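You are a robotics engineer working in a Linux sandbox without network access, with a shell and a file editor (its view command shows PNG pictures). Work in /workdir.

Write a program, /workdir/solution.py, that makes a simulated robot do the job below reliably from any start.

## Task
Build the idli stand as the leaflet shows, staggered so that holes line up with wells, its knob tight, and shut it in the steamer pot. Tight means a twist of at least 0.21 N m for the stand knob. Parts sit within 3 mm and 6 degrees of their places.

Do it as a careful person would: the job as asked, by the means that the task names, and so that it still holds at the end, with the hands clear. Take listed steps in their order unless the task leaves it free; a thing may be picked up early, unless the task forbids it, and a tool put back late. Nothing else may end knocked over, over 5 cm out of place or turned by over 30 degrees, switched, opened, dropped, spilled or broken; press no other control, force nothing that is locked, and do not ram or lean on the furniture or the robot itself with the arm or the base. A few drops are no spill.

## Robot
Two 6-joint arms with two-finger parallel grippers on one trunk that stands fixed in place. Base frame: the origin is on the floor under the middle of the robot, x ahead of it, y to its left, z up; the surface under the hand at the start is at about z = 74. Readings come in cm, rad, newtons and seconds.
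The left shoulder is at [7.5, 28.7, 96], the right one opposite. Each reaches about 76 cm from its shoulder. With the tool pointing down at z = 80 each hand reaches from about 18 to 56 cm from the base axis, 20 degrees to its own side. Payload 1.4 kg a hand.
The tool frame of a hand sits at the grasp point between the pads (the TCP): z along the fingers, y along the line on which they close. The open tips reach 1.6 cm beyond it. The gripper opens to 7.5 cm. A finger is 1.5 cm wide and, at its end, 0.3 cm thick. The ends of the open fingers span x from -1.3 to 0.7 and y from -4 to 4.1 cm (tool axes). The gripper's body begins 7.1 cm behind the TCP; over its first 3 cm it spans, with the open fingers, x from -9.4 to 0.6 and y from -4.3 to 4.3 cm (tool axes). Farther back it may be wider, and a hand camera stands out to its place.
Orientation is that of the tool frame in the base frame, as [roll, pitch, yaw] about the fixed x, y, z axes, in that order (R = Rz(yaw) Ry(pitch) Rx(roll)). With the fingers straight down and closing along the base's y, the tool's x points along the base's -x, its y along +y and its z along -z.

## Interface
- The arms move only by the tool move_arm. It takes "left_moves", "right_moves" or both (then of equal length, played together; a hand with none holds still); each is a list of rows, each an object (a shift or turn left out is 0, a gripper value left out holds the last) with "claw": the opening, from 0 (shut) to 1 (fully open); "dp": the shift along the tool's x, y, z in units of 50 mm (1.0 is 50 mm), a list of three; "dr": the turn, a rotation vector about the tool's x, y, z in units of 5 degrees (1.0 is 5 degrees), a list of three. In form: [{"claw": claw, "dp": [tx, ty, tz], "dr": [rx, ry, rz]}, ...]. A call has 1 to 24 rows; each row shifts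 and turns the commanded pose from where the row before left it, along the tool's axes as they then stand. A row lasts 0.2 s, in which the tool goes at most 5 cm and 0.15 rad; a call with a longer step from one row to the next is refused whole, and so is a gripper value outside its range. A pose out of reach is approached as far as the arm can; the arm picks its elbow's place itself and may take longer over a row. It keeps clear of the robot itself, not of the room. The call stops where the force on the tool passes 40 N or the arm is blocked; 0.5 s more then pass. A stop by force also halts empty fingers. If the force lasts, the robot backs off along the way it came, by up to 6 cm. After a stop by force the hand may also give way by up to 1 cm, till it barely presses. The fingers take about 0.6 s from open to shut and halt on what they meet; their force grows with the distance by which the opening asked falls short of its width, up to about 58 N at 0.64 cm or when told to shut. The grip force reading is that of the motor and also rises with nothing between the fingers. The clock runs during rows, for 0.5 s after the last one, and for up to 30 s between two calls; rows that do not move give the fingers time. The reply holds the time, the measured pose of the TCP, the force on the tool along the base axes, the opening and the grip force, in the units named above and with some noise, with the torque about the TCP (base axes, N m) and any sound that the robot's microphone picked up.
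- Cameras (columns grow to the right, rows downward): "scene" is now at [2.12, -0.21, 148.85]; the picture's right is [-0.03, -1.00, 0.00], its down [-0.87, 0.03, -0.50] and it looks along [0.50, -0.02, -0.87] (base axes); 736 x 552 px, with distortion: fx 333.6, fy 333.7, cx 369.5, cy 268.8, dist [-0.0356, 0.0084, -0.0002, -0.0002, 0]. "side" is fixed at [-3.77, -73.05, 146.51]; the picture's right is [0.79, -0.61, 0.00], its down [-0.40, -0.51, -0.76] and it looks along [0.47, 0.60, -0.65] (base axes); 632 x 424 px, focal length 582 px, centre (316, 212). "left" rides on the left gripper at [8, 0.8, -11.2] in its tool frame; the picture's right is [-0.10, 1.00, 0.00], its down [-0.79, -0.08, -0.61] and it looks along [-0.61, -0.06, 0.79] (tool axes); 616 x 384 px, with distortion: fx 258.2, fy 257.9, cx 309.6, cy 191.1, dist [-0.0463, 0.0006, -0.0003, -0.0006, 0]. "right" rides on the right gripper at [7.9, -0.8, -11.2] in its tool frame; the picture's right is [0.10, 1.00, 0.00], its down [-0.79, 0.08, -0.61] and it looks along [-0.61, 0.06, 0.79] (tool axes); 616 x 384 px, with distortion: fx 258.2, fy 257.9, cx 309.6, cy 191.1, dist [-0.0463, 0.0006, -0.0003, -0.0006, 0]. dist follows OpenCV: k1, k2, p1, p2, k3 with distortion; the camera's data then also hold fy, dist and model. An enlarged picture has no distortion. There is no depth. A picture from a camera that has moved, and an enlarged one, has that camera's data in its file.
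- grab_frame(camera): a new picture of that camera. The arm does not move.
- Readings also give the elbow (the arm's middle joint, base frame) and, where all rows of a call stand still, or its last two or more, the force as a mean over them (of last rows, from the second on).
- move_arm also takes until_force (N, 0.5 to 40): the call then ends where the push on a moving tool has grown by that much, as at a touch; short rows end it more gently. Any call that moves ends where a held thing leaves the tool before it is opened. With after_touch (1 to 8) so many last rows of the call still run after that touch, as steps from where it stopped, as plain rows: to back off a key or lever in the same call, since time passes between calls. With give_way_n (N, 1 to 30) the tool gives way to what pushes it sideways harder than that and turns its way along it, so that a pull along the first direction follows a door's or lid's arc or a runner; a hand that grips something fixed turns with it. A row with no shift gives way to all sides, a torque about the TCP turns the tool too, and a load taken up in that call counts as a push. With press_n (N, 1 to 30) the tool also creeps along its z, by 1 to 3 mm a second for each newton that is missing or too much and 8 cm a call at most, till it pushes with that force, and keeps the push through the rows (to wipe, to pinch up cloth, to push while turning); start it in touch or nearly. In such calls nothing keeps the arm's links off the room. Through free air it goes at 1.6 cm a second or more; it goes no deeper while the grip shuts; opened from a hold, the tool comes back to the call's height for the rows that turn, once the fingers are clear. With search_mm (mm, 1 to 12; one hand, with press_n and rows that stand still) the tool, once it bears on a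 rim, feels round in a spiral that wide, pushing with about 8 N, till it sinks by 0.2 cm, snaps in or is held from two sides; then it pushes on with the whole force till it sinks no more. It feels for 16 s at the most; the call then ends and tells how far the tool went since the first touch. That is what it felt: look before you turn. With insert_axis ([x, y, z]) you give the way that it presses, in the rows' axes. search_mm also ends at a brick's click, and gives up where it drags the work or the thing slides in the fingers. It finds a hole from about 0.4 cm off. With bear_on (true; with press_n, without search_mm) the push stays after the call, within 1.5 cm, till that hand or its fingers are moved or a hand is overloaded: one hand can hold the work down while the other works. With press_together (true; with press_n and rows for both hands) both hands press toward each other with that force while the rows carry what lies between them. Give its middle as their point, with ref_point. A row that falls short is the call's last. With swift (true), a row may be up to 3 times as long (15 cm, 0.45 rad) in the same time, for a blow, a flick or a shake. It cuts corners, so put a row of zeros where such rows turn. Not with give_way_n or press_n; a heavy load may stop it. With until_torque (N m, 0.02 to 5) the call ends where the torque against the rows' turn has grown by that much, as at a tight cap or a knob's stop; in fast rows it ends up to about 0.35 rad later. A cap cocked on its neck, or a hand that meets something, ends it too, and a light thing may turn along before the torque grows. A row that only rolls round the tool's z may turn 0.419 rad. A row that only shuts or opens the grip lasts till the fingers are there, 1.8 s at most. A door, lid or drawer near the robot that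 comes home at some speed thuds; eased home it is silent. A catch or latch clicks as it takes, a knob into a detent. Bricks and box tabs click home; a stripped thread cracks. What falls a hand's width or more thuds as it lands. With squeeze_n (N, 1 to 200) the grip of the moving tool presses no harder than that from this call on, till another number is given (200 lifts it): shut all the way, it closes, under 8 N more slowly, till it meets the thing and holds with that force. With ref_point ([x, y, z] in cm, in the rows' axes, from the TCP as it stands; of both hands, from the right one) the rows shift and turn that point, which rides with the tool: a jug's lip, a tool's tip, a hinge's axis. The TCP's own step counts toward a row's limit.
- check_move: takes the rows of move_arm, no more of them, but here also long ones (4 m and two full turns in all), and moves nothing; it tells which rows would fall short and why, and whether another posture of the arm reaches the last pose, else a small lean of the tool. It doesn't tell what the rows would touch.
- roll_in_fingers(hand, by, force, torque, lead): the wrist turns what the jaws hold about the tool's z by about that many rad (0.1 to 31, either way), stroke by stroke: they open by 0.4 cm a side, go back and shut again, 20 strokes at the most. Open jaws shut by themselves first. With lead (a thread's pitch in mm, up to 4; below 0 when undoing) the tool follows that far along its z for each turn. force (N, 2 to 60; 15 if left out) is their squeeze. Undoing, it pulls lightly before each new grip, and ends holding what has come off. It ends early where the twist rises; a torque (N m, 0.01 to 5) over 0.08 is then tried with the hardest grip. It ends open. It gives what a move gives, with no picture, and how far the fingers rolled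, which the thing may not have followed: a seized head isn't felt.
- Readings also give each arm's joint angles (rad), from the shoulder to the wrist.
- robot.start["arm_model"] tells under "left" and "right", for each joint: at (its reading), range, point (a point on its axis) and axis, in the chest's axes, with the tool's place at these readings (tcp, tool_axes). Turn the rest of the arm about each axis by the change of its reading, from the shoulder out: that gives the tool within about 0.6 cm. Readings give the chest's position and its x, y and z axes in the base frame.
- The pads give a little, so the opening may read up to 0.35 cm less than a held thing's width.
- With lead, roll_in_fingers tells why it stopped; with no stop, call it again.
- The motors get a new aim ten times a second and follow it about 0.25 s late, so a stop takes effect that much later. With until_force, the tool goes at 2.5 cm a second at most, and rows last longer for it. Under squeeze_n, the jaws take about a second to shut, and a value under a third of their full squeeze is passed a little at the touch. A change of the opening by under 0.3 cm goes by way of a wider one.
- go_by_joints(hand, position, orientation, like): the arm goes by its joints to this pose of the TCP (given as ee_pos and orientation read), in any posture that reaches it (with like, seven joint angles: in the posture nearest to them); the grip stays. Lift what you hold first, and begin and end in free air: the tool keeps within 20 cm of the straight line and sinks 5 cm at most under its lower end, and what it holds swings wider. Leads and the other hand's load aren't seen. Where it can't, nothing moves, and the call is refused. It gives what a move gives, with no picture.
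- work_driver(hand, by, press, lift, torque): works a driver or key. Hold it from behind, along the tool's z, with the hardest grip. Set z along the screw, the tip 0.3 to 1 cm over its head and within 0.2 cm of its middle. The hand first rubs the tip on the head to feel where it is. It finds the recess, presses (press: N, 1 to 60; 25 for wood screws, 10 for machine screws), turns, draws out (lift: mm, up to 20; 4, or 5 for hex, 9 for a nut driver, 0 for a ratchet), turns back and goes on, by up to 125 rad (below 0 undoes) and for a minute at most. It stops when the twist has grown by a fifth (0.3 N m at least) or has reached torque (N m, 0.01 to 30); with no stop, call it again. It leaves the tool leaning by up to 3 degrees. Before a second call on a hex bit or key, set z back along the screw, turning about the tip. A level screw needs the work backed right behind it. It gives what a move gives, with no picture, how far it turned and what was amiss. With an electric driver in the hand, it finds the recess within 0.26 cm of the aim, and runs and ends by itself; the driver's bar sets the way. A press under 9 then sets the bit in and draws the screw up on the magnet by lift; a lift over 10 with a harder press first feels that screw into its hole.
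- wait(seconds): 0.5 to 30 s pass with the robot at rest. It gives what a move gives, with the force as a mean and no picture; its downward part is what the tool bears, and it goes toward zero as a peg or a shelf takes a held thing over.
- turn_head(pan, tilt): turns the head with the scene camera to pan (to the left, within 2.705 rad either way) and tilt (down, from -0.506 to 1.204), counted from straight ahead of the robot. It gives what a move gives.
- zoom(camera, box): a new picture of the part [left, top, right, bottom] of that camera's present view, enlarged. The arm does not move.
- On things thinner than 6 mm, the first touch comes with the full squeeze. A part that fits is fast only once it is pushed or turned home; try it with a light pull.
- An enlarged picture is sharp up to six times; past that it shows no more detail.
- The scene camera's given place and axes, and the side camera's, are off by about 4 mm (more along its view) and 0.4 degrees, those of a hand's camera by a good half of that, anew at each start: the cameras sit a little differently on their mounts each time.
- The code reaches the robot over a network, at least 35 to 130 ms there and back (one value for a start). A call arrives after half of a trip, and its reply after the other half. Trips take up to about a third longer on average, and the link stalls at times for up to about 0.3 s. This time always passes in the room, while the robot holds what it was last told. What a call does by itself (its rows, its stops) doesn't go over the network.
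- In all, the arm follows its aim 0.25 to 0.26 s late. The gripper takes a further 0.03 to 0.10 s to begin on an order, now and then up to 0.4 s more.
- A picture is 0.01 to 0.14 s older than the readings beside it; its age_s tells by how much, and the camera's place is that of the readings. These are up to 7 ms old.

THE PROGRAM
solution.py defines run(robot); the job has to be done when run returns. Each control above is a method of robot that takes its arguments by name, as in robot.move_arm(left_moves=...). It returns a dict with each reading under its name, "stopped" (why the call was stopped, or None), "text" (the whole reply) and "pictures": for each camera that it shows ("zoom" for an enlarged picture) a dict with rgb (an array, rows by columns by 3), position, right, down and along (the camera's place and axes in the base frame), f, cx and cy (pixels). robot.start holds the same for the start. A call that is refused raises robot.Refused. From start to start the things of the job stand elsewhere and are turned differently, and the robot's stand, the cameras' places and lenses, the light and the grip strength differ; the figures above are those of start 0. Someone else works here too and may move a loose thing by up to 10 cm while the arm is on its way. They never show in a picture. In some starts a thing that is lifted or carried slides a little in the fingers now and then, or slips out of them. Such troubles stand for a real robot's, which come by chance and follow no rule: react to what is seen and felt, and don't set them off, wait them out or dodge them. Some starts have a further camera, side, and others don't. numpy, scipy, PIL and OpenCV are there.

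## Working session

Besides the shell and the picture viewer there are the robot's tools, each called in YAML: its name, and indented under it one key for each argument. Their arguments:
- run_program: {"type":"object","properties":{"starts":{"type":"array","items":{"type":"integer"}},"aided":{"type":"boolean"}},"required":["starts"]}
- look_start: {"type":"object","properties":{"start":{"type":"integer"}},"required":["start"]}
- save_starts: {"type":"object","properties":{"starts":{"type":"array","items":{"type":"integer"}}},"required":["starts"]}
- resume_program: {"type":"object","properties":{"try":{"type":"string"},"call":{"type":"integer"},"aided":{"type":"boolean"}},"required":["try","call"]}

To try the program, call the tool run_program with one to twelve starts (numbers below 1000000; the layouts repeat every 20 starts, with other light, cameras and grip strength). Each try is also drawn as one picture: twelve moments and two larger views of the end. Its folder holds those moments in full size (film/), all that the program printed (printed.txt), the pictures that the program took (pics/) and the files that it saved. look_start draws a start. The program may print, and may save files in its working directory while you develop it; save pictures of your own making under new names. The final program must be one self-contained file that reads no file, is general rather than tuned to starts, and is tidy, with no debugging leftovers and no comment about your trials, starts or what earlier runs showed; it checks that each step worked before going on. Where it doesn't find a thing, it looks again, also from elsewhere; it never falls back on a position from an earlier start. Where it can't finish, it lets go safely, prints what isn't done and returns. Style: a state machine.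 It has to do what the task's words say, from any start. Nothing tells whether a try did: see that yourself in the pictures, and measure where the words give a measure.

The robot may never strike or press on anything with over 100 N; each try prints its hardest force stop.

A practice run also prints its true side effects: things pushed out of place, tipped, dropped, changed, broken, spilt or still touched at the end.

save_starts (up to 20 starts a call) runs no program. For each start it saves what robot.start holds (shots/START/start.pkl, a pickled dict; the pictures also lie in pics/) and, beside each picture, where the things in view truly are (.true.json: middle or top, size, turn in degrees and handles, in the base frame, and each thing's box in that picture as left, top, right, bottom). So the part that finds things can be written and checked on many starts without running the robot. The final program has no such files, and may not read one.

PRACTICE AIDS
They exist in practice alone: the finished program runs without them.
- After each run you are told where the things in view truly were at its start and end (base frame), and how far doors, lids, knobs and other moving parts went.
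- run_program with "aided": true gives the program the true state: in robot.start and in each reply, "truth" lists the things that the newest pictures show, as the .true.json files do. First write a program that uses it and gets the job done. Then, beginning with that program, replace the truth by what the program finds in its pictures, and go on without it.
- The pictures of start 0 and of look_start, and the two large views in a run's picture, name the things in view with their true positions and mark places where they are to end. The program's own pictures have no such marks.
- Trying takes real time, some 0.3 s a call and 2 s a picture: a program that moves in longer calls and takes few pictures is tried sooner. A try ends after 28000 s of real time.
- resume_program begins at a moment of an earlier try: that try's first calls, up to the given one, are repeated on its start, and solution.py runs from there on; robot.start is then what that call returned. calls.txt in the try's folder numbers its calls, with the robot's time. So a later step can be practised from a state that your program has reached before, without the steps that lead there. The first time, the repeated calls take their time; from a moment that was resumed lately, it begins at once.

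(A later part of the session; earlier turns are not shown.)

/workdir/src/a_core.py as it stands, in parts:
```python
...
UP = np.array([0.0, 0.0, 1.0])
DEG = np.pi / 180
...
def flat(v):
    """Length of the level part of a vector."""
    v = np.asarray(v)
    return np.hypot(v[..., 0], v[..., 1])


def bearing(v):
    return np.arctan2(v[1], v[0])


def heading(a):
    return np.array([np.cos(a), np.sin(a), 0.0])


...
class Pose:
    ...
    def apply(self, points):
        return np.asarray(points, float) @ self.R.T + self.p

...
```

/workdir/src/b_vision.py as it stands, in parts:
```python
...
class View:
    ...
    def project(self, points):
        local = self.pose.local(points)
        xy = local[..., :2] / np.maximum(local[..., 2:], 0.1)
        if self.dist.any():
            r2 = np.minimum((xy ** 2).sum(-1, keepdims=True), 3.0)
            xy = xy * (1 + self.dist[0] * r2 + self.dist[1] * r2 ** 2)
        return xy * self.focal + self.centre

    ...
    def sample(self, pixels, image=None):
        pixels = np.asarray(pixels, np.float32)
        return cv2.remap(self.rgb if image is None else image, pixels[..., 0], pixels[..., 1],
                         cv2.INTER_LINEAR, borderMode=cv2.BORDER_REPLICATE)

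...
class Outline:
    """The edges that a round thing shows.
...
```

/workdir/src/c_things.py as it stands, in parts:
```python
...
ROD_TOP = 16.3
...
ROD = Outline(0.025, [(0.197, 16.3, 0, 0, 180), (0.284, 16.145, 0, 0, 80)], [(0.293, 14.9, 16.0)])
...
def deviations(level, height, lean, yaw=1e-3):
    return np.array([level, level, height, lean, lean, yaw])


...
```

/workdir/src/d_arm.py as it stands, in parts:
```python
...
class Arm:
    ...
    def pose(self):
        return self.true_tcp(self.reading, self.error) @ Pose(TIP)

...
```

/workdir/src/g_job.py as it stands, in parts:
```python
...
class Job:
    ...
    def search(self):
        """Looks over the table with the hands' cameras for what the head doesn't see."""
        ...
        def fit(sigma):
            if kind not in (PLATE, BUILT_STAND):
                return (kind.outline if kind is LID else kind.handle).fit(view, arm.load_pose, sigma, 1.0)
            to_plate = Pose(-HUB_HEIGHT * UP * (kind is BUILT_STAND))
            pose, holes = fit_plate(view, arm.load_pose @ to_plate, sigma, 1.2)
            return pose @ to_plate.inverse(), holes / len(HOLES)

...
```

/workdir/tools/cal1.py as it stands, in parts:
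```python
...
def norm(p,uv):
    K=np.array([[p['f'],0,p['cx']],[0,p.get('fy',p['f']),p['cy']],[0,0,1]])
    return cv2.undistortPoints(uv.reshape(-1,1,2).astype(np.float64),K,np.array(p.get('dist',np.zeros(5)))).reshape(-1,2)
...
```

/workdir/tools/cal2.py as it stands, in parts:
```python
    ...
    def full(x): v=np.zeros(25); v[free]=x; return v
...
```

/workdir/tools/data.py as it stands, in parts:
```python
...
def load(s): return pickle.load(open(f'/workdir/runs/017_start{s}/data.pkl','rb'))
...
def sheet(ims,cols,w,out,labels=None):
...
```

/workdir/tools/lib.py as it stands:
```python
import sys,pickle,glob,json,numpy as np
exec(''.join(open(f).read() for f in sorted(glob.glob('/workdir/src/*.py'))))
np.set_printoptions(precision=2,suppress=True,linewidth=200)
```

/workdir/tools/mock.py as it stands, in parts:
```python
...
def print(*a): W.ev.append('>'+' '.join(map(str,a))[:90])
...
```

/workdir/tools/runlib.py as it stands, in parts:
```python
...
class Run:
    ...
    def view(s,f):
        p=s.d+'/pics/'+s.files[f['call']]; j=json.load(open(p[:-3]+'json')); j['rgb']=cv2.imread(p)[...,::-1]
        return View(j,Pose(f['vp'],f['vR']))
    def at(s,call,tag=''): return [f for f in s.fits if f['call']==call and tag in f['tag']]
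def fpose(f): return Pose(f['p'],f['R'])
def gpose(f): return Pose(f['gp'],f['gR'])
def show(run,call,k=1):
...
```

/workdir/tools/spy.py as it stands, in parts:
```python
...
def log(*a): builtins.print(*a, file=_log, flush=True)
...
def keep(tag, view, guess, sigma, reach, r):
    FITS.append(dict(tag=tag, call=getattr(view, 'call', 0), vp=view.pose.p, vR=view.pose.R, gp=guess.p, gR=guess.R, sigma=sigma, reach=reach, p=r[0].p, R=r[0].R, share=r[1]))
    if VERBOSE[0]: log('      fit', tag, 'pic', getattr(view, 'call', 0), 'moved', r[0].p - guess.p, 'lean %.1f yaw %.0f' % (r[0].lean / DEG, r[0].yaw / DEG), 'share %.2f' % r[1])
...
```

```bash
cd /workdir; sed -n 1,200p runs/018_start42/log.txt | cut -c1-220 | sed -n 40,150p
```

```text
      fit SPACER.handle pic 79 moved [ 0.12 -0.06 -0.35] lean 0.3 yaw -0 share 0.86
    sight spacer [38.58 -5.97 73.85] off [ 0.12 -0.06 -0.35] ERR [ 0.28  0.23 -0.15] tilt 0
    settle 84 [38.55 -5.99 74.84] lag [ 0.05  0.03  0.11  0.02 -0.03  0.01] F [-0.6 -0.1 -0.3] T [0.04 0.02 0.  ] trim [0.17 0.01 0.08]
    grip 85 opening 1.51 [38.58 -5.96 74.85] lag [ 0.02  0.    0.1   0.17 -0.13  0.01] F [1.6 1.1 0.4] T [0.01 0.   0.01]
== thread call 85 t 95 real 233 cpu 12
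    slide 86 [38.57 -6.05 77.77] lag [ 0.03  0.09  0.18  0.12 -0.04 -0.12] F [ 0.4 -0.7 -2.2] T [ 0.08 -0.09  0.03]
    settle 87 [ 48.11 -13.84  93.54] lag [ 0.1  -0.09 -0.04 -0.13  0.35 -0.18] F [ 1.3  2.1 -1.7] T [ 0.01 -0.11 -0.03] trim [0. 0. 0.]
      fit ROD pic 88 moved [ 0.1  -0.2  -0.25] lean 0.2 yaw 0 share 0.80
      fit SPACER.handle pic 88 moved [ 0.26  0.15 -0.12] lean 0.4 yaw -14 share 0.70
      fit SPACER.handle pic 88 moved [ 0.24  0.14 -0.11] lean 1.0 yaw -20 share 0.67
    track True [ 48.32 -13.83  92.35] yaw -14 lean 0.4 ERR [ 0.32  0.07 -0.15] tilt 0
    rod [ 48.28 -14.16  90.07] off [ 0.07 -0.22 -0.23] [45.15 20.86 93.5  -0.01 46.59]
    slide 89 [ 47.95 -14.32  92.28] lag [ 0.07  0.02 -0.39 -0.14 -0.05 -0.62] F [0.4 0.5 1.3] T [-0.04  0.06  0.  ]
    settle 93 [ 47.99 -14.34  91.76] lag [ 0.03  0.04  0.14 -0.1   0.06  0.3 ] F [-0.7 -0.4 -0.5] T [ 0.   -0.03  0.01] trim [ 0.08  0.15 -0.15]
    slide 94 [ 48.   -14.23  89.89] lag [ 0.02 -0.06 -0.1  -0.36  0.02  0.15] F [0.  0.3 0.6] T [-0.03  0.08  0.02]
    slide 95 [ 48.11 -14.21  79.44] lag [-0.09 -0.08 -0.11 -0.41  0.25  0.13] F [1.6 0.3 3. ] T [-0.05  0.13 -0.04]
    grip 96 opening 3.11 [ 48.09 -14.12  79.45] lag [-0.07 -0.18 -0.12 -0.51  0.39  0.03] F [-0.2 -0.2  1.7] T [-0.01  0.09 -0.03]
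    slide 97 [ 48.09 -14.07  92.88] lag [-0.07 -0.22  0.62 -0.26 -0.25  0.04] F [-1.1 -0.3 -1.9] T [ 0.07 -0.11  0.02]
== look call 97 t 113 real 261 cpu 12
    state at call 98
    scene tiers 0 top_spacer True covered False plates 4 spacers 3 knob True
== pick call 112 t 117 real 288 cpu 15
    plate [31.73  6.57 75.39] right [44.73 54.92 75.79 29.98 47.16] -> thread
    settle 115 [31.75  6.66 78.86] lag [-0.02 -0.06 -0.06  0.1   0.12  0.05] F [0.5 0.2 0.5] T [-0.02  0.   -0.03] trim [ 0.   -0.09 -0.22]
      fit holes pic 116 moved [ 0.1   0.18 -0.15] lean 0.3 yaw -37 share 12.00
    sight plate [31.83  6.75 75.24] off [ 0.1   0.18 -0.15] ERR [ 0.43  0.45 -0.16] yaw -0 tilt 0
    settle 119 [31.89  6.78 75.63] lag [-0.06 -0.    0.02 -0.17  0.24  0.  ] F [ 0.2 -0.4  1.2] T [-0.08 -0.02 -0.02] trim [ 0.19 -0.03 -0.19]
    grip 120 opening 1.64 [31.89  6.75 75.6 ] lag [-0.05  0.03  0.04 -0.29  0.05 -0.05] F [-0.9 -0.4  1. ] T [-0.01 -0.02  0.  ]
== thread call 121 t 137 real 307 cpu 15
    slide 122 [31.64  6.6  78.1 ] lag [ 0.19  0.17  0.54  0.05 -0.55 -0.05] F [ 0.1  0.5 -2.3] T [ 0.03 -0.04  0.02]
  ! 123 move_arm stopped in row 8 (right hand): the held thing left the tool; the commanded pose is now the measured one ['stopped in row 8 (right hand): the held thing left the tool; the commanded pose is now the measur
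== recover call 123 t 140 real 311 cpu 15 the plate has slipped out of the fingers
    grip 124 opening 4.46 [32.08  6.94 90.51] lag [ 0.17  0.11  0.39  0.26 -0.45 -0.17] F [1.2 0.6 0.7] T [0.01 0.02 0.02]
== look call 124 t 141 real 312 cpu 15
    state at call 127
    scene tiers 0 top_spacer True covered False plates 4 spacers 3 knob True
== pick call 141 t 149 real 340 cpu 18
    plate [49.78  5.92 75.51] right [ 56.64  39.37  75.91 -29.99  47.09] -> thread
    settle 144 [49.77  5.94 78.94] lag [ 0.03 -0.02 -0.03 -0.11  0.11 -0.12] F [0.4 0.8 1.1] T [-0.01  0.05  0.  ] trim [-0.04 -0.25 -0.38]
      fit holes pic 145 moved [ 0.06  0.   -0.2 ] lean 0.3 yaw -52 share 17.00
    sight plate [49.84  5.92 75.31] off [ 0.06  0.   -0.2 ] ERR [ 0.34  0.32 -0.09] yaw -0 tilt 0
    settle 150 [49.89  5.93 75.69] lag [-0.02 -0.01  0.02  0.12 -0.12  0.09] F [-1.8 -1.   0.4] T [ 0.01 -0.01 -0.02] trim [ 0.1  -0.15 -0.17]
    grip 151 opening 1.73 [49.9   5.95 75.72] lag [-0.03 -0.03 -0.01  0.12 -0.13  0.09] F [-0.7 -0.4  0. ] T [-0.06 -0.01  0.05]
== thread call 152 t 170 real 361 cpu 18
    slide 153 [49.71  5.63 78.09] lag [ 0.15  0.3   0.62  0.85 -0.87  0.2 ] F [-2.5 -1.6 -4.8] T [ 0.09 -0.12 -0.05]
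    settle 154 [ 48.23 -13.9   93.82] lag [ 0.04 -0.02  0.09  0.18 -0.69  0.42] F [ 2.7  0.6 -0.2] T [-0.02  0.02 -0.04] trim [0. 0. 0.]
      fit NEAR_RIM[STAND] pic 155 moved [-0.31  0.07  0.  ] lean 0.2 yaw -0 share 0.76
      fit holes pic 155 moved [0.11 0.18 0.02] lean 0.7 yaw -41 share 5.00
      fit holes pic 155 moved [-0.39  0.27  0.38] lean 2.4 yaw -41 share 6.00
    track False [ 48.17 -13.94  93.41] yaw -41 lean 0.7 ERR [ 0.27  0.06 -0.29] yaw -0 tilt 1
    rod [ 48.22 -13.96  90.3 ] off [ 0.  0. -0.] [45.21 20.85 93.91 -0.03 46.65]
    slide 156 [ 48.12 -14.    91.79] lag [ 0.15  0.08 -0.38  0.09 -0.18  0.16] F [4.2 2.4 1.2] T [-0.05  0.11 -0.06]
    settle 160 [ 48.3  -13.92  91.25] lag [-0.03 -0.    0.16  0.04  0.1  -0.08] F [ 0.3 -0.3 -1.7] T [0.05 0.01 0.03] trim [ 0.21 -0.04 -0.14]
    slide 161 [ 48.2  -14.02  89.44] lag [ 0.07  0.11 -0.14  0.23 -0.13  0.01] F [-1.2  0.1 -1. ] T [-0.01  0.07  0.01]
    slide 162 [ 48.43 -14.04  79.66] lag [-0.16  0.13 -0.13  0.2  -0.02  0.01] F [-0.1  0.   0.2] T [-0.05  0.05 -0.03]
    grip 164 opening 3.30 [ 48.21 -14.11  79.16] lag [ 0.06  0.19  0.37  0.28 -0.42 -0.03] F [-1.  -0.5  0.3] T [-0.06  0.06  0.  ]
    slide 165 [ 48.49 -13.97  93.41] lag [-0.22  0.06  0.5   0.21 -0.02 -0.11] F [-0.5 -1.5 -3.7] T [ 0.02 -0.11  0.04]
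== look call 165 t 189 real 408 cpu 18
    state at call 166
    scene tiers 1 top_spacer False covered False plates 3 spacers 3 knob True
       plate [ 48.08 -14.05  77.63] yaw -41 lean 0.3
== pick call 178 t 193 real 439 cpu 21
    spacer [ 35.62 -10.44  74.2 ] right [ 35.51  33.46  75.3  -14.99  47.  ] -> thread
    settle 179 [ 35.59 -10.43  78.4 ] lag [ 0.06 -0.01 -0.1   0.14  0.1  -0.32] F [ 0.3 -1.   3.4] T [-0.1   0.13  0.05] trim [0. 0. 0.]
      fit SPACER.handle pic 180 moved [ 0.13  0.   -0.39] lean 0.3 yaw 0 share 0.90
    sight spacer [ 35.75 -10.44  73.81] off [ 0.13  0.   -0.39] ERR [ 0.25  0.36 -0.19] tilt 0
    settle 183 [ 35.81 -10.43  74.86] lag [-0.04 -0.    0.04 -0.17  0.22 -0.16] F [0.1 0.7 1.2] T [-0.04  0.02 -0.01] trim [-0.07  0.03 -0.13]
    grip 184 opening 1.45 [ 35.7  -10.46  74.77] lag [ 0.08  0.02  0.14 -0.21 -0.16 -0.05] F [-1.2 -1.1 -0.3] T [0.02 0.   0.  ]
== thread call 184 t 208 real 459 cpu 21
    slide 185 [ 35.63 -10.56  77.59] lag [ 0.14  0.12  0.31 -0.09 -0.23  0.03] F [-0.1  1.6 -2.1] T [ 0.07 -0.09 -0.02]
    settle 186 [ 47.94 -14.1   93.54] lag [ 0.12  0.03 -0.08  0.18 -0.06  0.15] F [-3.8 -0.3 -1.1] T [-0.02 -0.04 -0.06] trim [0. 0. 0.]
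      fit ROD pic 187 moved [ 0.19 -0.16 -0.28] lean 0.2 yaw -0 share 0.80
      fit SPACER.handle pic 187 moved [ 0.25  0.11 -0.1 ] lean 0.4 yaw 3 share 0.69
      fit SPACER.handle pic 187 moved [ 0.22  0.09 -0.08] lean 1.0 yaw 1 share 0.62
    track True [ 48.16 -14.04  92.45] yaw 3 lean 0.4 ERR [ 0.26  0.16 -0.15] tilt 1
    rod [ 48.23 -14.24  90.06] off [ 0.13 -0.19 -0.24] [44.95 20.77 93.46 -0.   46.58]
    slide 188 [ 47.87 -14.25  92.11] lag [ 0.06 -0.12 -0.29 -0.02  0.04 -0.09] F [0.8 0.6 1.8] T [-0.05  0.07  0.02]
    settle 192 [ 47.99 -14.31  91.76] lag [-0.05 -0.06  0.07  0.09  0.02 -0.06] F [-0.1  0.1  0.6] T [ 0.02  0.05 -0.01] trim [ 0.11  0.06 -0.02]
    slide 193 [ 47.99 -14.17  89.9 ] lag [-0.06 -0.2  -0.18 -0.09  0.25 -0.26] F [5.9 0.7 1.6] T [0.   0.13 0.03]
    slide 194 [ 48.03 -14.22  79.96] lag [-0.1  -0.15 -0.14 -0.17  0.23 -0.23] F [0.7 0.1 1.6] T [ 0.01  0.15 -0.03]
    grip 195 opening 3.07 [ 48.08 -14.36  79.92] lag [-0.15 -0.01 -0.1  -0.21  0.15 -0.14] F [-0.6  0.6  1.1] T [ 0.    0.03 -0.05]
    slide 196 [ 48.08 -14.19  92.88] lag [-0.14 -0.18  0.58 -0.06 -0.04 -0.23] F [-1.3 -0.6 -2.8] T [ 0.04 -0.14  0.04]
== look call 196 t 226 real 499 cpu 21
    state at call 197
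    scene tiers 1 top_spacer True covered False plates 3 spacers 2 knob True
       plate [ 48.12 -14.06  77.6 ] yaw -41 lean 0.3
== pick call 209 t 230 real 529 cpu 24
    plate [31.92  6.3  75.37] right [44.54 54.45 75.77 30.04 40.23] -> thread
    settle 212 [31.94  6.23 78.82] lag [-0.02 -0.   -0.05 -0.07  0.06 -0.05] F [-0.2 -0.5  0.3] T [-0.04  0.01  0.01] trim [-0.16 -0.04 -0.31]
      fit holes pic 213 moved [-0.04  0.21 -0.06] lean 0.5 yaw -48 share 15.00
    sight plate [31.89  6.51 75.32] off [-0.04  0.21 -0.06] ERR [ 0.29  0.51 -0.08] yaw 0 tilt 0
    settle 218 [31.86  6.48 75.64] lag [ 0.02 -0.04  0.08 -0.03 -0.17  0.21] F [ 0.1 -0.3  0. ] T [0.01 0.   0.  ] trim [ 0.03 -0.04 -0.01]
    grip 219 opening 1.59 [31.88  6.48 75.64] lag [-0.   -0.04  0.08 -0.02 -0.16  0.21] F [-0.3 -0.4  0.4] T [ 0.03 -0.02 -0.03]
== thread call 220 t 251 real 559 cpu 24
    slide 221 [31.73  6.31 78.34] lag [ 0.14  0.13  0.37  0.31 -0.5   0.02] F [-1.2  0.5 -3.5] T [ 0.03 -0.05 -0.02]
    settle 222 [ 47.92 -14.07  93.62] lag [ 0.18 -0.    0.2   0.05 -0.6  -0.41] F [ 2.9  2.2 -2.8] T [-0.01 -0.07  0.02] trim [0. 0. 0.]
      fit NEAR_RIM[PLATE] pic 223 moved [-0.  0. -0.] lean 0.4 yaw -41 share 0.95
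      fit holes pic 223 moved [0.02 0.18 0.11] lean 0.7 yaw -98 share 9.00
      fit holes pic 223 moved [-0.08  0.22  0.26] lean 0.8 yaw -98 share 10.00
    track True [ 47.96 -13.88  93.41] yaw -98 lean 0.7 ERR [ 0.26  0.32 -0.09] yaw -0 tilt 1
    rod [ 48.12 -14.06  90.3 ] off [ 0.  0. -0.] [44.99 20.75 93.82 10.64 40.  ]
    slide 224 [ 47.96 -14.28  91.61] lag [ 0.11  0.04 -0.4   0.06  0.07 -0.18] F [1.9 0.7 1.4] T [-0.03  0.13  0.06]
    settle 225 [ 48.08 -14.27  91.24] lag [-0.01  0.02 -0.02  0.02 -0.02 -0.26] F [-0.2 -0.5 -0.1] T [-0.02  0.06  0.02] trim [ 0.09  0.03 -0.32]
END call 226 t 261 real 583 cpu 24
```

```bash
cd /workdir; cat tools/data.py | head -60; ls runs/012_start9/pics | grep png | tail -12; grep -n "zoom\|grab" runs/012_start9/calls.txt | tail -8; ls runs/011_start9/pics | grep png | tail -8
```

```text
exec(open('/workdir/tools/lib.py').read())
STARTS=[20,21,23,25,26,28,32,35]
def load(s): return pickle.load(open(f'/workdir/runs/017_start{s}/data.pkl','rb'))
def view_of(d,by=None):
    rgb=cv2.imdecode(d['png'],1) if 'png' in d else d['rgb']
    pose=Pose(d['p'],d['R'])
    return View(dict(rgb=rgb,f=d['f'],fy=d['fy'],cx=d['cx'],cy=d['cy'],dist=d['dist']),pose if by is None else by@pose)
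def level_of(D):
    l=[d for d in D if d['tag']=='level'][0]; return Pose(l['p'],l['R'])
def sheet(ims,cols,w,out,labels=None):
    o=[]
    for i,im in enumerate(ims):
        im=np.clip(im,0,255).astype(np.uint8)
        if im.ndim==2: im=np.dstack([im]*3)
        s=w/im.shape[1]; im=cv2.resize(np.ascontiguousarray(im[...,::-1]),(w,int(im.shape[0]*s)),interpolation=cv2.INTER_AREA if s<1 else cv2.INTER_CUBIC)
        if labels: cv2.putText(im,str(labels[i]),(4,16),0,0.5,(0,255,255),1)
        o.append(im)
    rows=[]
    for i in range(0,len(o),cols):
        g=o[i:i+cols]; h=max(a.shape[0] for a in g); R=np.zeros((h,w*cols,3),np.uint8)
        for j,a in enumerate(g): R[:a.shape[0],j*w:j*w+w]=a
        rows.append(R)
    cv2.imwrite(out,np.vstack(rows))
def draw(v,outline,pose,im=None,col=(0,255,0),k=1):
    im=v.rgb.copy() if im is None else im
    for x,y in outline.in_picture(v,pose)[1]: cv2.circle(im,(int(round((x+.5)*k*8-4)),int(round((y+.5)*k*8-4))),10,col,-1,cv2.LINE_AA,3)
    return im
def crop(v,outline,poses,pad=1.25):
    px=outline.in_picture(v,poses[-1])[1]; c=(px.min(0)+px.max(0))/2; h=(px.max(0)-px.min(0)).max()/2*pad; k=480/(2*h)
    M=np.array([[k,0,240-k*c[0]],[0,k,240-k*c[1]]]); im=cv2.warpAffine(v.rgb,M,(480,480),flags=cv2.INTER_CUBIC)
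    im=np.clip(im,0,255).astype(np.uint8)
    for pose,col in zip(poses[::-1],[(0,255,0),(255,0,255)]):
        for x,y in outline.in_picture(v,pose)[1]@M[:,:2].T+M[:,2]: cv2.circle(im,(int(round(x*8)),int(round(y*8))),9,col,-1,cv2.LINE_AA,3)
    return im[::-1,::-1] if v.pose.R[2,1]>0 else im
def best_level(s): return Pose(*pickle.load(open('/workdir/v/levels.pkl','rb'))[s])
def scatter(x,y,xl,yl,title='',col=None,size=(300,300)):
    im=np.full((size[1],size[0],3),255,np.uint8); X=lambda v:int((v-xl[0])/(xl[1]-xl[0])*size[0]); Y=lambda v:int((yl[1]-v)/(yl[1]-yl[0])*size[1])
    cv2.line(im,(X(0),0),(X(0),size[1]),(180,)*3); cv2.line(im,(0,Y(0)),(size[0],Y(0)),(180,)*3); cv2.rectangle(im,(0,0),(size[0]-1,size[1]-1),(0,0,0))
    for i,(a,b) in enumerate(zip(x,y)): cv2.circle(im,(X(a),Y(b)),2,(0,0,200) if col is None else col[i],-1)
    cv2.putText(im,f'{title} y{yl}',(4,14),0,0.45,(0,0,0),1); return im
374:374 455.2 s grab_frame
376:376 456.2 s grab_frame
378:378 457.3 s grab_frame
380:380 458.3 s grab_frame
382:382 459.3 s grab_frame
384:384 460.4 s grab_frame
386:386 461.4 s grab_frame
387:387 461.5 s zoomls: cannot access 'runs/012_start9/pics': No such file or directory
ls: cannot access 'runs/011_start9/pics': No such file or directory
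```

```bash
cd /workdir; ls runs/012_start9 runs/013_start9 runs/018_start42; ls runs/013_start9/* | head -40; ls v | head -80; df -h /workdir | tail -1
```

```text
runs/012_start9:
calls.txt
film.png
joints.pkl
keep.pkl
log.txt
printed.txt
solution.py
state.pkl

runs/013_start9:
calls.txt
film.png
joints.pkl
keep.pkl
log.txt
printed.txt
solution.py
state.pkl

runs/018_start42:
calls.txt
dev.pkl
film
film.png
log.txt
pics
printed.txt
solution.py
runs/013_start9/calls.txt
runs/013_start9/film.png
runs/013_start9/joints.pkl
runs/013_start9/keep.pkl
runs/013_start9/log.txt
runs/013_start9/printed.txt
runs/013_start9/solution.py
runs/013_start9/state.pkl
a.png
b.png
c.png
cal1.pkl
cal3.pkl
dbg1.py
dbg2.py
dbg3.py
dbg4.py
hand.pkl
j1.py
levels.pkl
lim.py
m1.txt
m2.txt
q1.py
q2.py
q3.py
q4.py
q5.py
q6.py
q7.py
q8.py
rodviews.pkl
s1.py
s2.py
s3.py
s4.py
sheet0.png
sheet12.png
sheet16.png
sheet4.png
sheet8.png
src_old
t.png
t1.py
t2.png
t2.py
t3.py
t4.py
t5.py
t6.py
t7.py
t8.py
t9.py
/dev/vda        252G  2.5G   79G   4% /
```

```bash
cd /workdir; python3 - <<'E'
exec(open('/workdir/tools/runlib.py').read())
for r in ('012_start9','013_start9'):
    k=pickle.load(open(f'runs/{r}/keep.pkl','rb'))
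    print(type(k),len(k))
    it=k.items() if isinstance(k,dict) else enumerate(k)
    for a,b in it:
        print(a,type(b),(list(b.keys()) if isinstance(b,dict) else ''), b.get('tag') if isinstance(b,dict) else '', b['rgb'].shape if isinstance(b,dict) and 'rgb' in b else '')
E
```

```text
<class 'list'> 38
0 <class 'list'>   
1 <class 'list'>   
2 <class 'list'>   
3 <class 'list'>   
4 <class 'list'>   
5 <class 'list'>   
6 <class 'list'>   
7 <class 'list'>   
8 <class 'list'>   
9 <class 'list'>   
10 <class 'list'>   
11 <class 'list'>   
12 <class 'list'>   
13 <class 'list'>   
14 <class 'list'>   
15 <class 'list'>   
16 <class 'list'>   
17 <class 'list'>   
18 <class 'list'>   
19 <class 'list'>   
20 <class 'list'>   
21 <class 'list'>   
22 <class 'list'>   
23 <class 'list'>   
24 <class 'list'>   
25 <class 'list'>   
26 <class 'list'>   
27 <class 'list'>   
28 <class 'list'>   
29 <class 'list'>   
30 <class 'list'>   
31 <class 'list'>   
32 <class 'list'>   
33 <class 'list'>   
34 <class 'list'>   
35 <class 'list'>   
36 <class 'list'>   
37 <class 'list'>   
<class 'list'> 1
0 <class 'list'>   
```

```bash
cd /workdir; cat > v/u1.py <<'E'
exec(open('/workdir/tools/runlib.py').read())
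r=Run('018_start42')
sheet([show(r,155),show(r,223)],2,736,'v/a.png')
E
python3 v/u1.py; cat tools/lib.py | head -30
```

```text
import sys,pickle,glob,json,numpy as np
exec(''.join(open(f).read() for f in sorted(glob.glob('/workdir/src/*.py'))))
np.set_printoptions(precision=2,suppress=True,linewidth=200)
```

View /workdir/v/a.png

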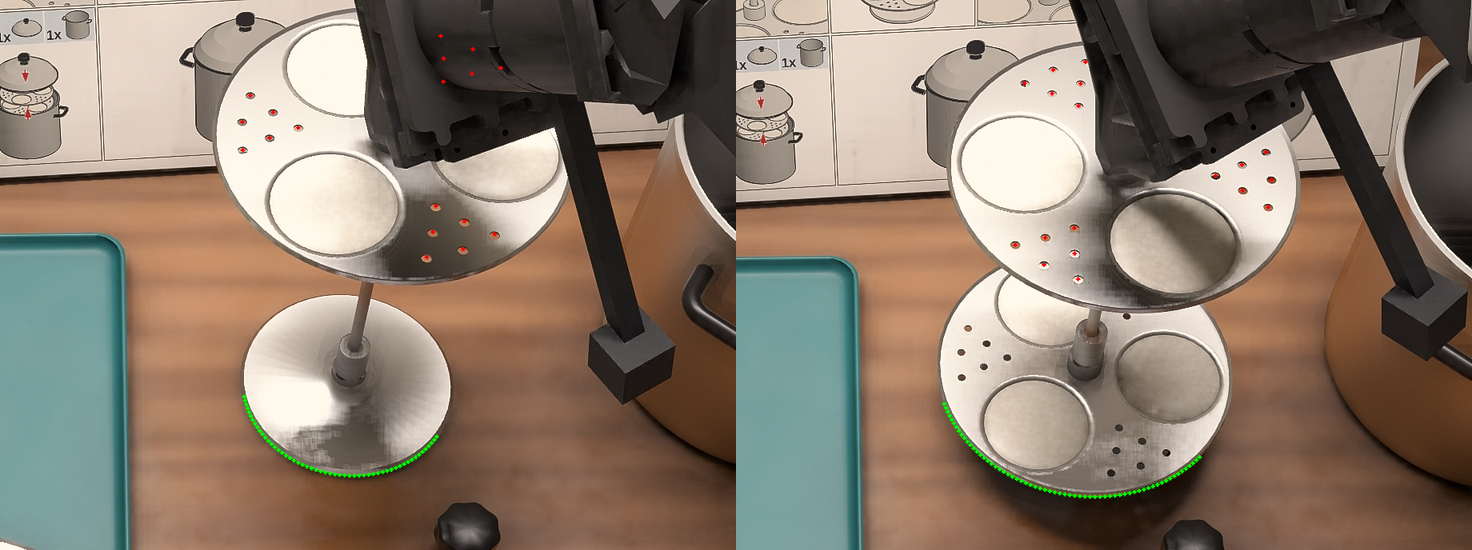

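```bash
cd /workdir; cat > v/u2.py <<'E'
exec(open('/workdir/tools/runlib.py').read())
ims=[]
for name in ('018_start42','018_start40','018_start47','018_start44'):
    r=Run(name)
    F=[f for f in r.fits if f['tag']=='holes' and f['share']>=15]
    heads=[f for f in F if f['vp'][2]>140]; hands=[f for f in F if f['vp'][2]<140]
    for f in heads[-1:]+hands[:1]:
        v=r.view(f); P=fpose(f)
        g=np.mgrid[-240:240,-240:240]/30.
        pts=np.dstack([g[1],-g[0],np.full(g[0].shape,0.1)])
        im=v.sample(v.project(P.apply(pts)))
        im=np.ascontiguousarray(np.clip(im,0,255).astype(np.uint8))
        for a in (60,180,300):
            c=4.3*heading(a*DEG)
            for t in np.arange(0,360,15)*DEG:
                p=c+2.9*heading(t); cv2.circle(im,(int(240+30*p[0]),int(240-30*p[1])),1,(255,0,0),-1)
        ims.append(im)
sheet(ims[:6],3,480,'v/a.png')
E
python3 v/u2.py
```

```text
(no output)
```

View /workdir/v/a.png

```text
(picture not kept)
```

```bash
cd /workdir; cat > v/u3.py <<'E'
exec(open('/workdir/tools/runlib.py').read())
data=[]
for name in ('018_start42','018_start40','018_start47','018_start44'):
    r=Run(name)
    F=[f for f in r.fits if f['tag']=='holes' and f['share']>=14 and abs(f['p'][2]-75.4)<.5]
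    heads=[f for f in F if f['vp'][2]>140]; hands=[f for f in F if f['vp'][2]<140]
    for f in heads[-4:]+hands[:3]: data.append((r.view(f),fpose(f)))
print(len(data))
def score(fields,c,rad,z):
    out=[]
    for (v,P),E in zip(data,fields):
        t=np.arange(0,360,6)*DEG; o=np.c_[np.cos(t),np.sin(t),0*t]
        pts=np.vstack([c*heading(a*DEG)+rad*o+z*UP for a in (60,180,300)]); tan=np.vstack([np.cross(UP,o)]*3)
        px=v.project(P.apply(pts)); al=v.project(P.apply(pts+.01*tan))-px; n=al[:,::-1]*[1,-1]; n/=np.linalg.norm(n,axis=1,keepdims=True)
        g=v.sample((px+.6*n)[None],E)[0]-v.sample((px-.6*n)[None],E)[0]
        out.append(np.sqrt(np.linalg.norm(g,axis=1)).mean())
    return np.array(out)
fields=[cv2.GaussianBlur(v.rgb,(0,0),.7) for v,P in data]
hand=np.array([v.pose.p[2]<140 for v,P in data])
res=[(s[hand].mean(),s[~hand].mean(),c,rad,z) for c in (4.25,4.3,4.35,4.4) for rad in np.arange(2.55,2.95,.03) for z in np.arange(-.1,.31,.05) for s in [score(fields,c,rad,z)]]
for key in (lambda r:r[0],lambda r:r[1],lambda r:r[0]+r[1]):
    print(np.array(sorted(res,key=key)[::-1][:5]))
E
python3 v/u3.py
```

```text
18
[[6.68 8.59 4.35 2.64 0.05]
 [6.43 8.18 4.35 2.61 0.05]
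 [6.3  8.44 4.35 2.61 0.  ]
 [6.22 9.09 4.35 2.64 0.  ]
 [6.1  7.25 4.3  2.64 0.05]]
[[ 6.22  9.09  4.35  2.64  0.  ]
 [ 6.68  8.59  4.35  2.64  0.05]
 [ 6.3   8.44  4.35  2.61  0.  ]
 [ 6.43  8.18  4.35  2.61  0.05]
 [ 5.08  7.97  4.35  2.64 -0.05]]
[[6.22 9.09 4.35 2.64 0.  ]
 [6.68 8.59 4.35 2.64 0.05]
 [6.3  8.44 4.35 2.61 0.  ]
 [6.43 8.18 4.35 2.61 0.05]
 [6.1  7.25 4.3  2.64 0.05]]
```

```bash
cd /workdir; for s in 40 47; do echo ---- $s; grep -A22 "^== thread" runs/018_start$s/log.txt | grep -v "fit \|state at" | cut -c1-170 | awk '/== look/{skip=1} /== thread/{skip=0} !skip' | head -44; done
```

```text
---- 40
== thread call 98 t 94 real 235 cpu 11
    slide 99 [60.44 -7.17 77.11] lag [ 0.14  0.15  0.61  0.29 -0.17 -0.31] F [ 0.6  0.2 -2.4] T [ 0.01 -0.1   0.02]
    settle 100 [49.9  -3.14 93.27] lag [-0.04 -0.    0.27  0.07 -0.2   0.06] F [3.1 0.7 0.2] T [-0.03  0.03  0.02] trim [0. 0. 0.]
    track True [49.93 -3.19 92.16] yaw 11 lean 0.2 ERR [-0.57  0.61 -0.24] tilt 0
    rod [49.68 -3.04 89.58] off [-0.05  0.08 -0.7 ] [51.43 31.49 93.54  0.1  47.13]
    slide 102 [49.61 -2.94 91.87] lag [-0.   -0.07 -0.51 -0.08  0.32 -0.48] F [ 1.2 -0.6  0.3] T [-0.05  0.05  0.09]
    settle 106 [49.59 -3.04 91.4 ] lag [ 0.02  0.03 -0.04  0.15 -0.19  0.09] F [-1.5 -1.6  0. ] T [0.04 0.02 0.  ] trim [ 0.08 -0.06 -0.03]
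    slide 107 [50.54 -2.65 91.28] lag [-0.93 -0.36 -2.02 -1.48  2.51  0.18] F [0.9 2.  5.8] T [-0.04  0.09 -0.09]
    slide 108 [49.49 -3.07 93.15] lag [ 0.11  0.06  0.39  0.33 -0.49 -0.04] F [ 0.8  0.6 -2. ] T [ 0.04 -0.04  0.05]
    track True [49.54 -3.17 92.03] yaw 6 lean 0.5 ERR [-0.56  0.63 -0.27] tilt 1
    rod [49.86 -3.03 89.87] off [ 0.13  0.09 -0.42] [51.29 31.77 93.54 -3.39 46.79]
    slide 110 [49.99 -2.71 92.01] lag [-0.01 -0.17 -0.37  0.15  0.32  0.02] F [1.2 1.6 1.4] T [-0.02  0.09 -0.09]
    settle 111 [49.99 -2.84 91.66] lag [-0.01 -0.04 -0.02  0.17 -0.06  0.09] F [1.1 0.7 0.9] T [ 0.    0.   -0.04] trim [ 0.07 -0.2  -0.32]
    slide 112 [50.3  -2.72 89.84] lag [-0.32 -0.16 -0.3  -0.37  0.82  0.12] F [5.5 4.5 1.2] T [-0.06  0.09 -0.03]
    slide 113 [50.21 -2.71 79.36] lag [-0.23 -0.17 -0.26 -0.31  0.44  0.05] F [-1.2  0.3  1.9] T [ 0.   -0.03 -0.04]
    grip 114 opening 3.08 [50.25 -2.71 79.4 ] lag [-0.27 -0.17 -0.3  -0.23  0.62  0.16] F [-1.3 -0.6  1.4] T [ 0.   -0.02 -0.04]
    slide 115 [49.84 -3.01 92.75] lag [ 0.15  0.13  0.79  0.4  -0.52  0.09] F [-0.1  0.1 -2.2] T [ 0.05 -0.12 -0.04]
--
== thread call 276 t 235 real 582 cpu 30
    slide 277 [34.07 -2.43 78.11] lag [-0.02 -0.09  0.2  -0.26 -0.03 -0.08] F [ 0.4  0.3 -2.2] T [-0.07 -0.04 -0.02]
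    settle 278 [49.51 -3.41 93.76] lag [ 0.05 -0.01 -0.15  0.16 -0.   -0.3 ] F [-4.7  3.  -1.9] T [-0.03 -0.07  0.05] trim [0. 0. 0.]
    track True [49.36 -3.18 92.66] yaw -3 lean 0.7 ERR [-0.34  0.82  0.06] tilt 0
    rod [49.67 -3.41 90.19] off [ 0.23 -0.12 -0.09] [ 54.9  -37.49  93.61   0.02  47.25]
    slide 280 [49.79 -3.61 92.52] lag [ 0.09 -0.02 -0.53  0.51  0.21  0.05] F [-5.2  5.1  0.2] T [0.03 0.11 0.01]
    settle 282 [49.89 -3.65 91.97] lag [-0.    0.02  0.02  0.08 -0.12  0.11] F [-2.6  1.2  0.3] T [-0.02 -0.02 -0.01] trim [ 0.06 -0.09 -0.32]
    slide 283 [50.26 -3.89 90.48] lag [-0.37  0.26 -0.6   0.58  1.07  0.06] F [-2.5  2.5  2. ] T [0.01 0.08 0.04]
    slide 284 [50.23 -3.87 79.87] lag [-0.34  0.25 -0.46  0.14  0.61 -0.03] F [ 0.  -1.2  2.7] T [-0.02  0.08 -0.01]
    grip 285 opening 3.06 [50.32 -3.96 80.01] lag [-0.44  0.33 -0.6   0.51  0.98  0.06] F [0.5 0.1 1.5] T [-0.07  0.04 -0.01]
    slide 286 [49.8  -3.51 92.83] lag [ 0.08 -0.12  0.78 -0.74 -0.58  0.09] F [-6.8  5.2 -2.6] T [-0.03 -0.1  -0.05]
---- 47
== thread call 84 t 90 real 222 cpu 11
    slide 85 [31.71  0.5  77.69] lag [ 0.21  0.35  0.37  0.35 -0.36  0.1 ] F [-0.1  0.4 -2.7] T [ 0.07 -0.02 -0.03]
    settle 87 [52.86 -3.44 93.69] lag [ 0.   -0.1  -0.15 -0.14  0.34  0.07] F [-1.3 -1.1 -1.1] T [0.02 0.01 0.03] trim [ 0.15 -0.27 -0.09]
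    track True [52.95 -3.41 92.62] yaw -22 lean 0.7 ERR [ 0.25 -0.21 -0.38] tilt 1
    rod [53.24 -3.63 89.7 ] off [ 0.39 -0.09 -0.6 ] [53.81 29.47 93.54  0.   46.73]
    slide 89 [53.37 -3.81 91.81] lag [-0.26  0.05 -0.4   0.13  0.31  0.65] F [0.1 1.2 0.7] T [-0.02  0.07 -0.05]
    settle 93 [53.08 -3.8  91.21] lag [ 0.03  0.04  0.2   0.24 -0.05 -0.01] F [ 1.8  0.9 -0.1] T [-0.01  0.07  0.02] trim [-0.07 -0.03 -0.03]
    slide 94 [53.52 -3.49 90.35] lag [-0.41 -0.26 -1.04 -0.71  1.79  0.04] F [-1.6 -2.   2.1] T [-0.03  0.07  0.06]
    slide 95 [53.2  -3.71 93.08] lag [-0.09 -0.05  0.46  0.37 -0.11  0.08] F [-3.3 -2.4 -2.7] T [ 0.06 -0.04  0.06]
    track True [53.29 -3.62 91.99] yaw -18 lean 0.3 ERR [ 0.09  0.08 -0.31] tilt 1
    rod [53.01 -3.33 89.66] off [ 0.16  0.21 -0.63] [53.91 29.14 93.54  2.38 46.37]
    slide 97 [53.31 -3.29 91.91] lag [-0.28 -0.08 -0.52 -0.15  0.6  -0.23] F [ 0.1 -0.9  1. ] T [-0.01  0.04  0.04]
    settle 101 [52.91 -3.43 91.1 ] lag [ 0.12  0.06  0.29  0.11 -0.26  0.1 ] F [-0.5 -0.7 -1.5] T [-0.01 -0.01  0.03] trim [-0.22 -0.08 -0.05]
    slide 102 [53.26 -3.27 89.93] lag [-0.23 -0.09 -0.64 -0.65  1.15  0.2 ] F [1.2 0.3 1.6] T [-0.02  0.08  0.01]
    slide 103 [53.14 -3.31 79.44] lag [-0.11 -0.05 -0.46 -0.42  0.68  0.21] F [-5.8 -2.2  3.4] T [ 0.    0.07 -0.01]
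    grip 104 opening 3.15 [53.18 -3.25 79.5 ] lag [-0.15 -0.12 -0.52 -0.51  0.83  0.21] F [ 0.  -0.5  1.2] T [-0.07  0.03 -0.05]
    slide 105 [52.83 -3.58 92.92] lag [ 0.2   0.22  0.62  0.28 -0.63  0.17] F [-2.1 -1.3 -3.7] T [ 0.05 -0.09 -0.01]
--
== thread call 143 t 158 real 334 cpu 16
    slide 144 [28.99 -6.55 77.9 ] lag [-0.05 -0.04  0.11  0.21 -0.14 -0.13] F [ 1.9  1.6 -4.2] T [ 0.09 -0.08  0.07]
    settle 146 [52.5  -3.7  93.69] lag [-0.03 -0.07  0.03 -0.09 -0.06 -0.2 ] F [ 0.3  0.1 -0.1] T [ 0.01  0.02 -0.03] trim [ 0.18 -0.13 -0.23]
    track True [52.62 -3.61 92.44] yaw -46 lean 0.3 ERR [ 0.22 -0.21 -0.36] tilt 1
    rod [52.71 -3.84 89.72] off [ 0.4  -0.07 -0.57] [53.35 29.46 93.72  0.09 47.09]
    slide 148 [52.65 -3.8  91.79] lag [-0.12 -0.2  -0.19  0.07  0.18 -0.08] F [6.  3.2 1.6] T [-0.04  0.11  0.09]
    settle 152 [52.5  -4.   91.36] lag [ 0.03 -0.    0.24 -0.05 -0.14  0.02] F [ 0.   0.3 -1.3] T [ 0.05 -0.01  0.02] trim [-0.   -0.09  0.24]
    slide 153 [53.13 -3.72 91.08] lag [-0.61 -0.28 -1.59 -1.27  2.12  0.11] F [0.7 1.4 4.2] T [-0.1   0.13 -0.01]
    slide 154 [52.45 -4.22 93.52] lag [ 0.07  0.22  0.19 -0.11 -0.05  0.14] F [-0.9  0.6 -3.1] T [ 0.01 -0.09 -0.01]
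    track True [52.48 -4.08 92.29] yaw -47 lean 0.4 ERR [ 0.18 -0.08 -0.31] tilt 1
    rod [52.73 -3.69 89.7 ] off [ 0.43  0.08 -0.59] [53.28 29.21 93.72 -0.19 47.04]
    slide 156 [52.76 -3.83 92.26] lag [ 0.02  0.1  -0.7  -0.38  0.53  0.33] F [-1.2 -0.7  0.4] T [ 0.01  0.02 -0.05]
    settle 160 [52.78 -3.66 91.56] lag [-0.   -0.07  0.   -0.09 -0.06 -0.11] F [ 0.8  0.5 -0.3] T [-0.03  0.05 -0.04] trim [ 0.04 -0.03 -0.13]
    slide 161 [53.17 -3.53 90.09] lag [-0.39 -0.2  -0.63 -0.71  1.03 -0.24] F [0.9 1.2 1. ] T [ 0.    0.03 -0.02]
    slide 162 [52.97 -3.52 79.4 ] lag [-0.19 -0.22 -0.44 -0.46  0.78 -0.16] F [-0.3 -0.2  0.7] T [0.01 0.03 0.03]
    grip 163 opening 3.14 [52.99 -3.52 79.41] lag [-0.21 -0.21 -0.45 -0.36  0.85  0.08] F [-0.3  0.   1.3] T [0.02 0.   0.07]
    slide 164 [52.74 -3.9  92.93] lag [ 0.03  0.17  0.79  0.31 -0.36  0.15] F [ 1.3  0.6 -2.8] T [ 0.04 -0.1   0.03]
--
== thread call 189 t 210 real 447 cpu 20
    slide 190 [ 34.79 -15.27  78.03] lag [-0.01 -0.06  0.28 -0.03 -0.43  0.27] F [-0.6 -0.9 -2.5] T [ 0.   -0.07  0.  ]
    settle 191 [52.12 -3.82 93.85] lag [ 0.   -0.03 -0.24 -0.03  0.13 -0.42] F [-6.6 -4.3 -3.2] T [ 0.03 -0.08  0.1 ] trim [0. 0. 0.]
    track True [52.44 -3.57 92.73] yaw -27 lean 0.7 ERR [ 0.14  0.03 -0.37] tilt 1
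    rod [52.35 -3.69 89.7 ] off [ 0.27  0.17 -0.6 ] [53.01 29.57 93.62  0.01 46.79]
    slide 193 [51.97 -3.95 91.89] lag [-0.01 -0.04 -0.43 -0.43  0.11 -0.05] F [ 0.5 -0.4  1.3] T [-0.01  0.05  0.01]
    settle 194 [51.97 -3.98 91.44] lag [-0.01 -0.01  0.02 -0.24 -0.06 -0.08] F [ 0.6 -0.4  1. ] T [0.02 0.05 0.01] trim [-0.01 -0.03 -0.34]
    slide 195 [51.88 -3.98 89.28] lag [ 0.08 -0.01  0.08 -0.03 -0.26 -0.11] F [ 0.6 -0.4  0.9] T [0.01 0.08 0.  ]
```

```bash
cd /workdir; cat > v/u4.py <<'E'
exec(open('/workdir/tools/runlib.py').read())
import re
END3=Outline(0.025, [(0.197, 16.3, 0, 0, 180),(0.197, 16.3, 0, 90, 180),(0.29,14.68,0,0,70),(0.29,14.68,0,5,65)], [(0.293, 14.0, 16.1)])
for s in (40,42,47):
    r=Run(f'018_start{s}'); L=open(r.d+'/log.txt').read().split('\n')
    T=json.load(open(glob.glob(f'shots/{s%20}/pics/*scene.true.json')[0])); T=T if isinstance(T,list) else T['things']
    st=[t for t in T if t['name']=='idli stand'][0]
    for i,l in enumerate(L):
        if 'fit ROD' in l and 'track' in L[i+3]:
            call=int(l.split()[3]); f=r.at(call,'ROD')[0]; v=r.view(f); g=gpose(f)
            num=lambda t:np.array(t.split(),float)
            sp=num(re.search(r'\[(.*?)\]',L[i+3]).group(1)); e=num(re.search(r'ERR \[(.*?)\]',L[i+3]).group(1))
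            ray=g.p+ROD_TOP*UP-v.pose.p; el=np.arctan2(-ray[2],flat(ray))/DEG; h=heading(bearing(ray)); lat=np.cross(UP,h)
            p,sh=END3.fit(v,g,deviations(.6,.6,.002),1.0)
            er=p.p-np.r_[st['centre'][:2],74]; eh=g.p-np.r_[st['centre'][:2],74]
            B=np.c_[h,lat,UP]
            print(s,call,'el %.0f'%el,'rod err',er@B,'spacer err',e@B,'rel',(er-e)@B,'| head-only rel',(eh-e)@B,'sh %.2f'%sh)
E
python3 v/u4.py
```

```text
40 101 el 23 rod err [ 0.1   0.81 -0.37] spacer err [-0.11  0.83 -0.24] rel [ 0.21 -0.02 -0.13] | head-only rel [ 0.21 -0.06  0.23] sh 0.83
40 109 el 23 rod err [ 0.05  0.73 -0.37] spacer err [-0.15  0.83 -0.27] rel [ 0.2 -0.1 -0.1] | head-only rel [ 0.19 -0.05  0.26] sh 0.88
40 279 el 26 rod err [-0.63  0.02 -0.1 ] spacer err [-0.79  0.41  0.06] rel [ 0.16 -0.39 -0.16] | head-only rel [-0.05 -0.45 -0.08] sh 0.77
42 88 el 25 rod err [ 0.55 -0.05 -0.3 ] spacer err [ 0.32 -0.07 -0.15] rel [ 0.23  0.01 -0.15] | head-only rel [0.1  0.26 0.15] sh 0.93
42 187 el 25 rod err [ 0.41 -0.07 -0.28] spacer err [ 0.3   0.04 -0.15] rel [ 0.11 -0.11 -0.13] | head-only rel [-0.02  0.1   0.15] sh 0.91
47 88 el 26 rod err [ 0.2  -0.27 -0.53] spacer err [ 0.1  -0.31 -0.38] rel [ 0.09  0.04 -0.15] | head-only rel [-0.02  0.33  0.38] sh 0.86
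47 96 el 25 rod err [-0.02  0.1  -0.47] spacer err [ 0.12  0.01 -0.31] rel [-0.14  0.09 -0.16] | head-only rel [-0.04  0.    0.31] sh 0.77
47 147 el 26 rod err [-0.36 -0.16 -0.51] spacer err [ 0.07 -0.3  -0.36] rel [-0.43  0.13 -0.15] | head-only rel [-0.58  0.42  0.36] sh 0.91
47 155 el 25 rod err [-0.28 -0.04 -0.52] spacer err [ 0.11 -0.17 -0.31] rel [-0.39  0.13 -0.21] | head-only rel [-0.62  0.29  0.31] sh 0.84
47 192 el 26 rod err [-0.59  0.15 -0.53] spacer err [ 0.13 -0.05 -0.37] rel [-0.72  0.2  -0.16] | head-only rel [-0.88  0.22  0.37] sh 0.90
```

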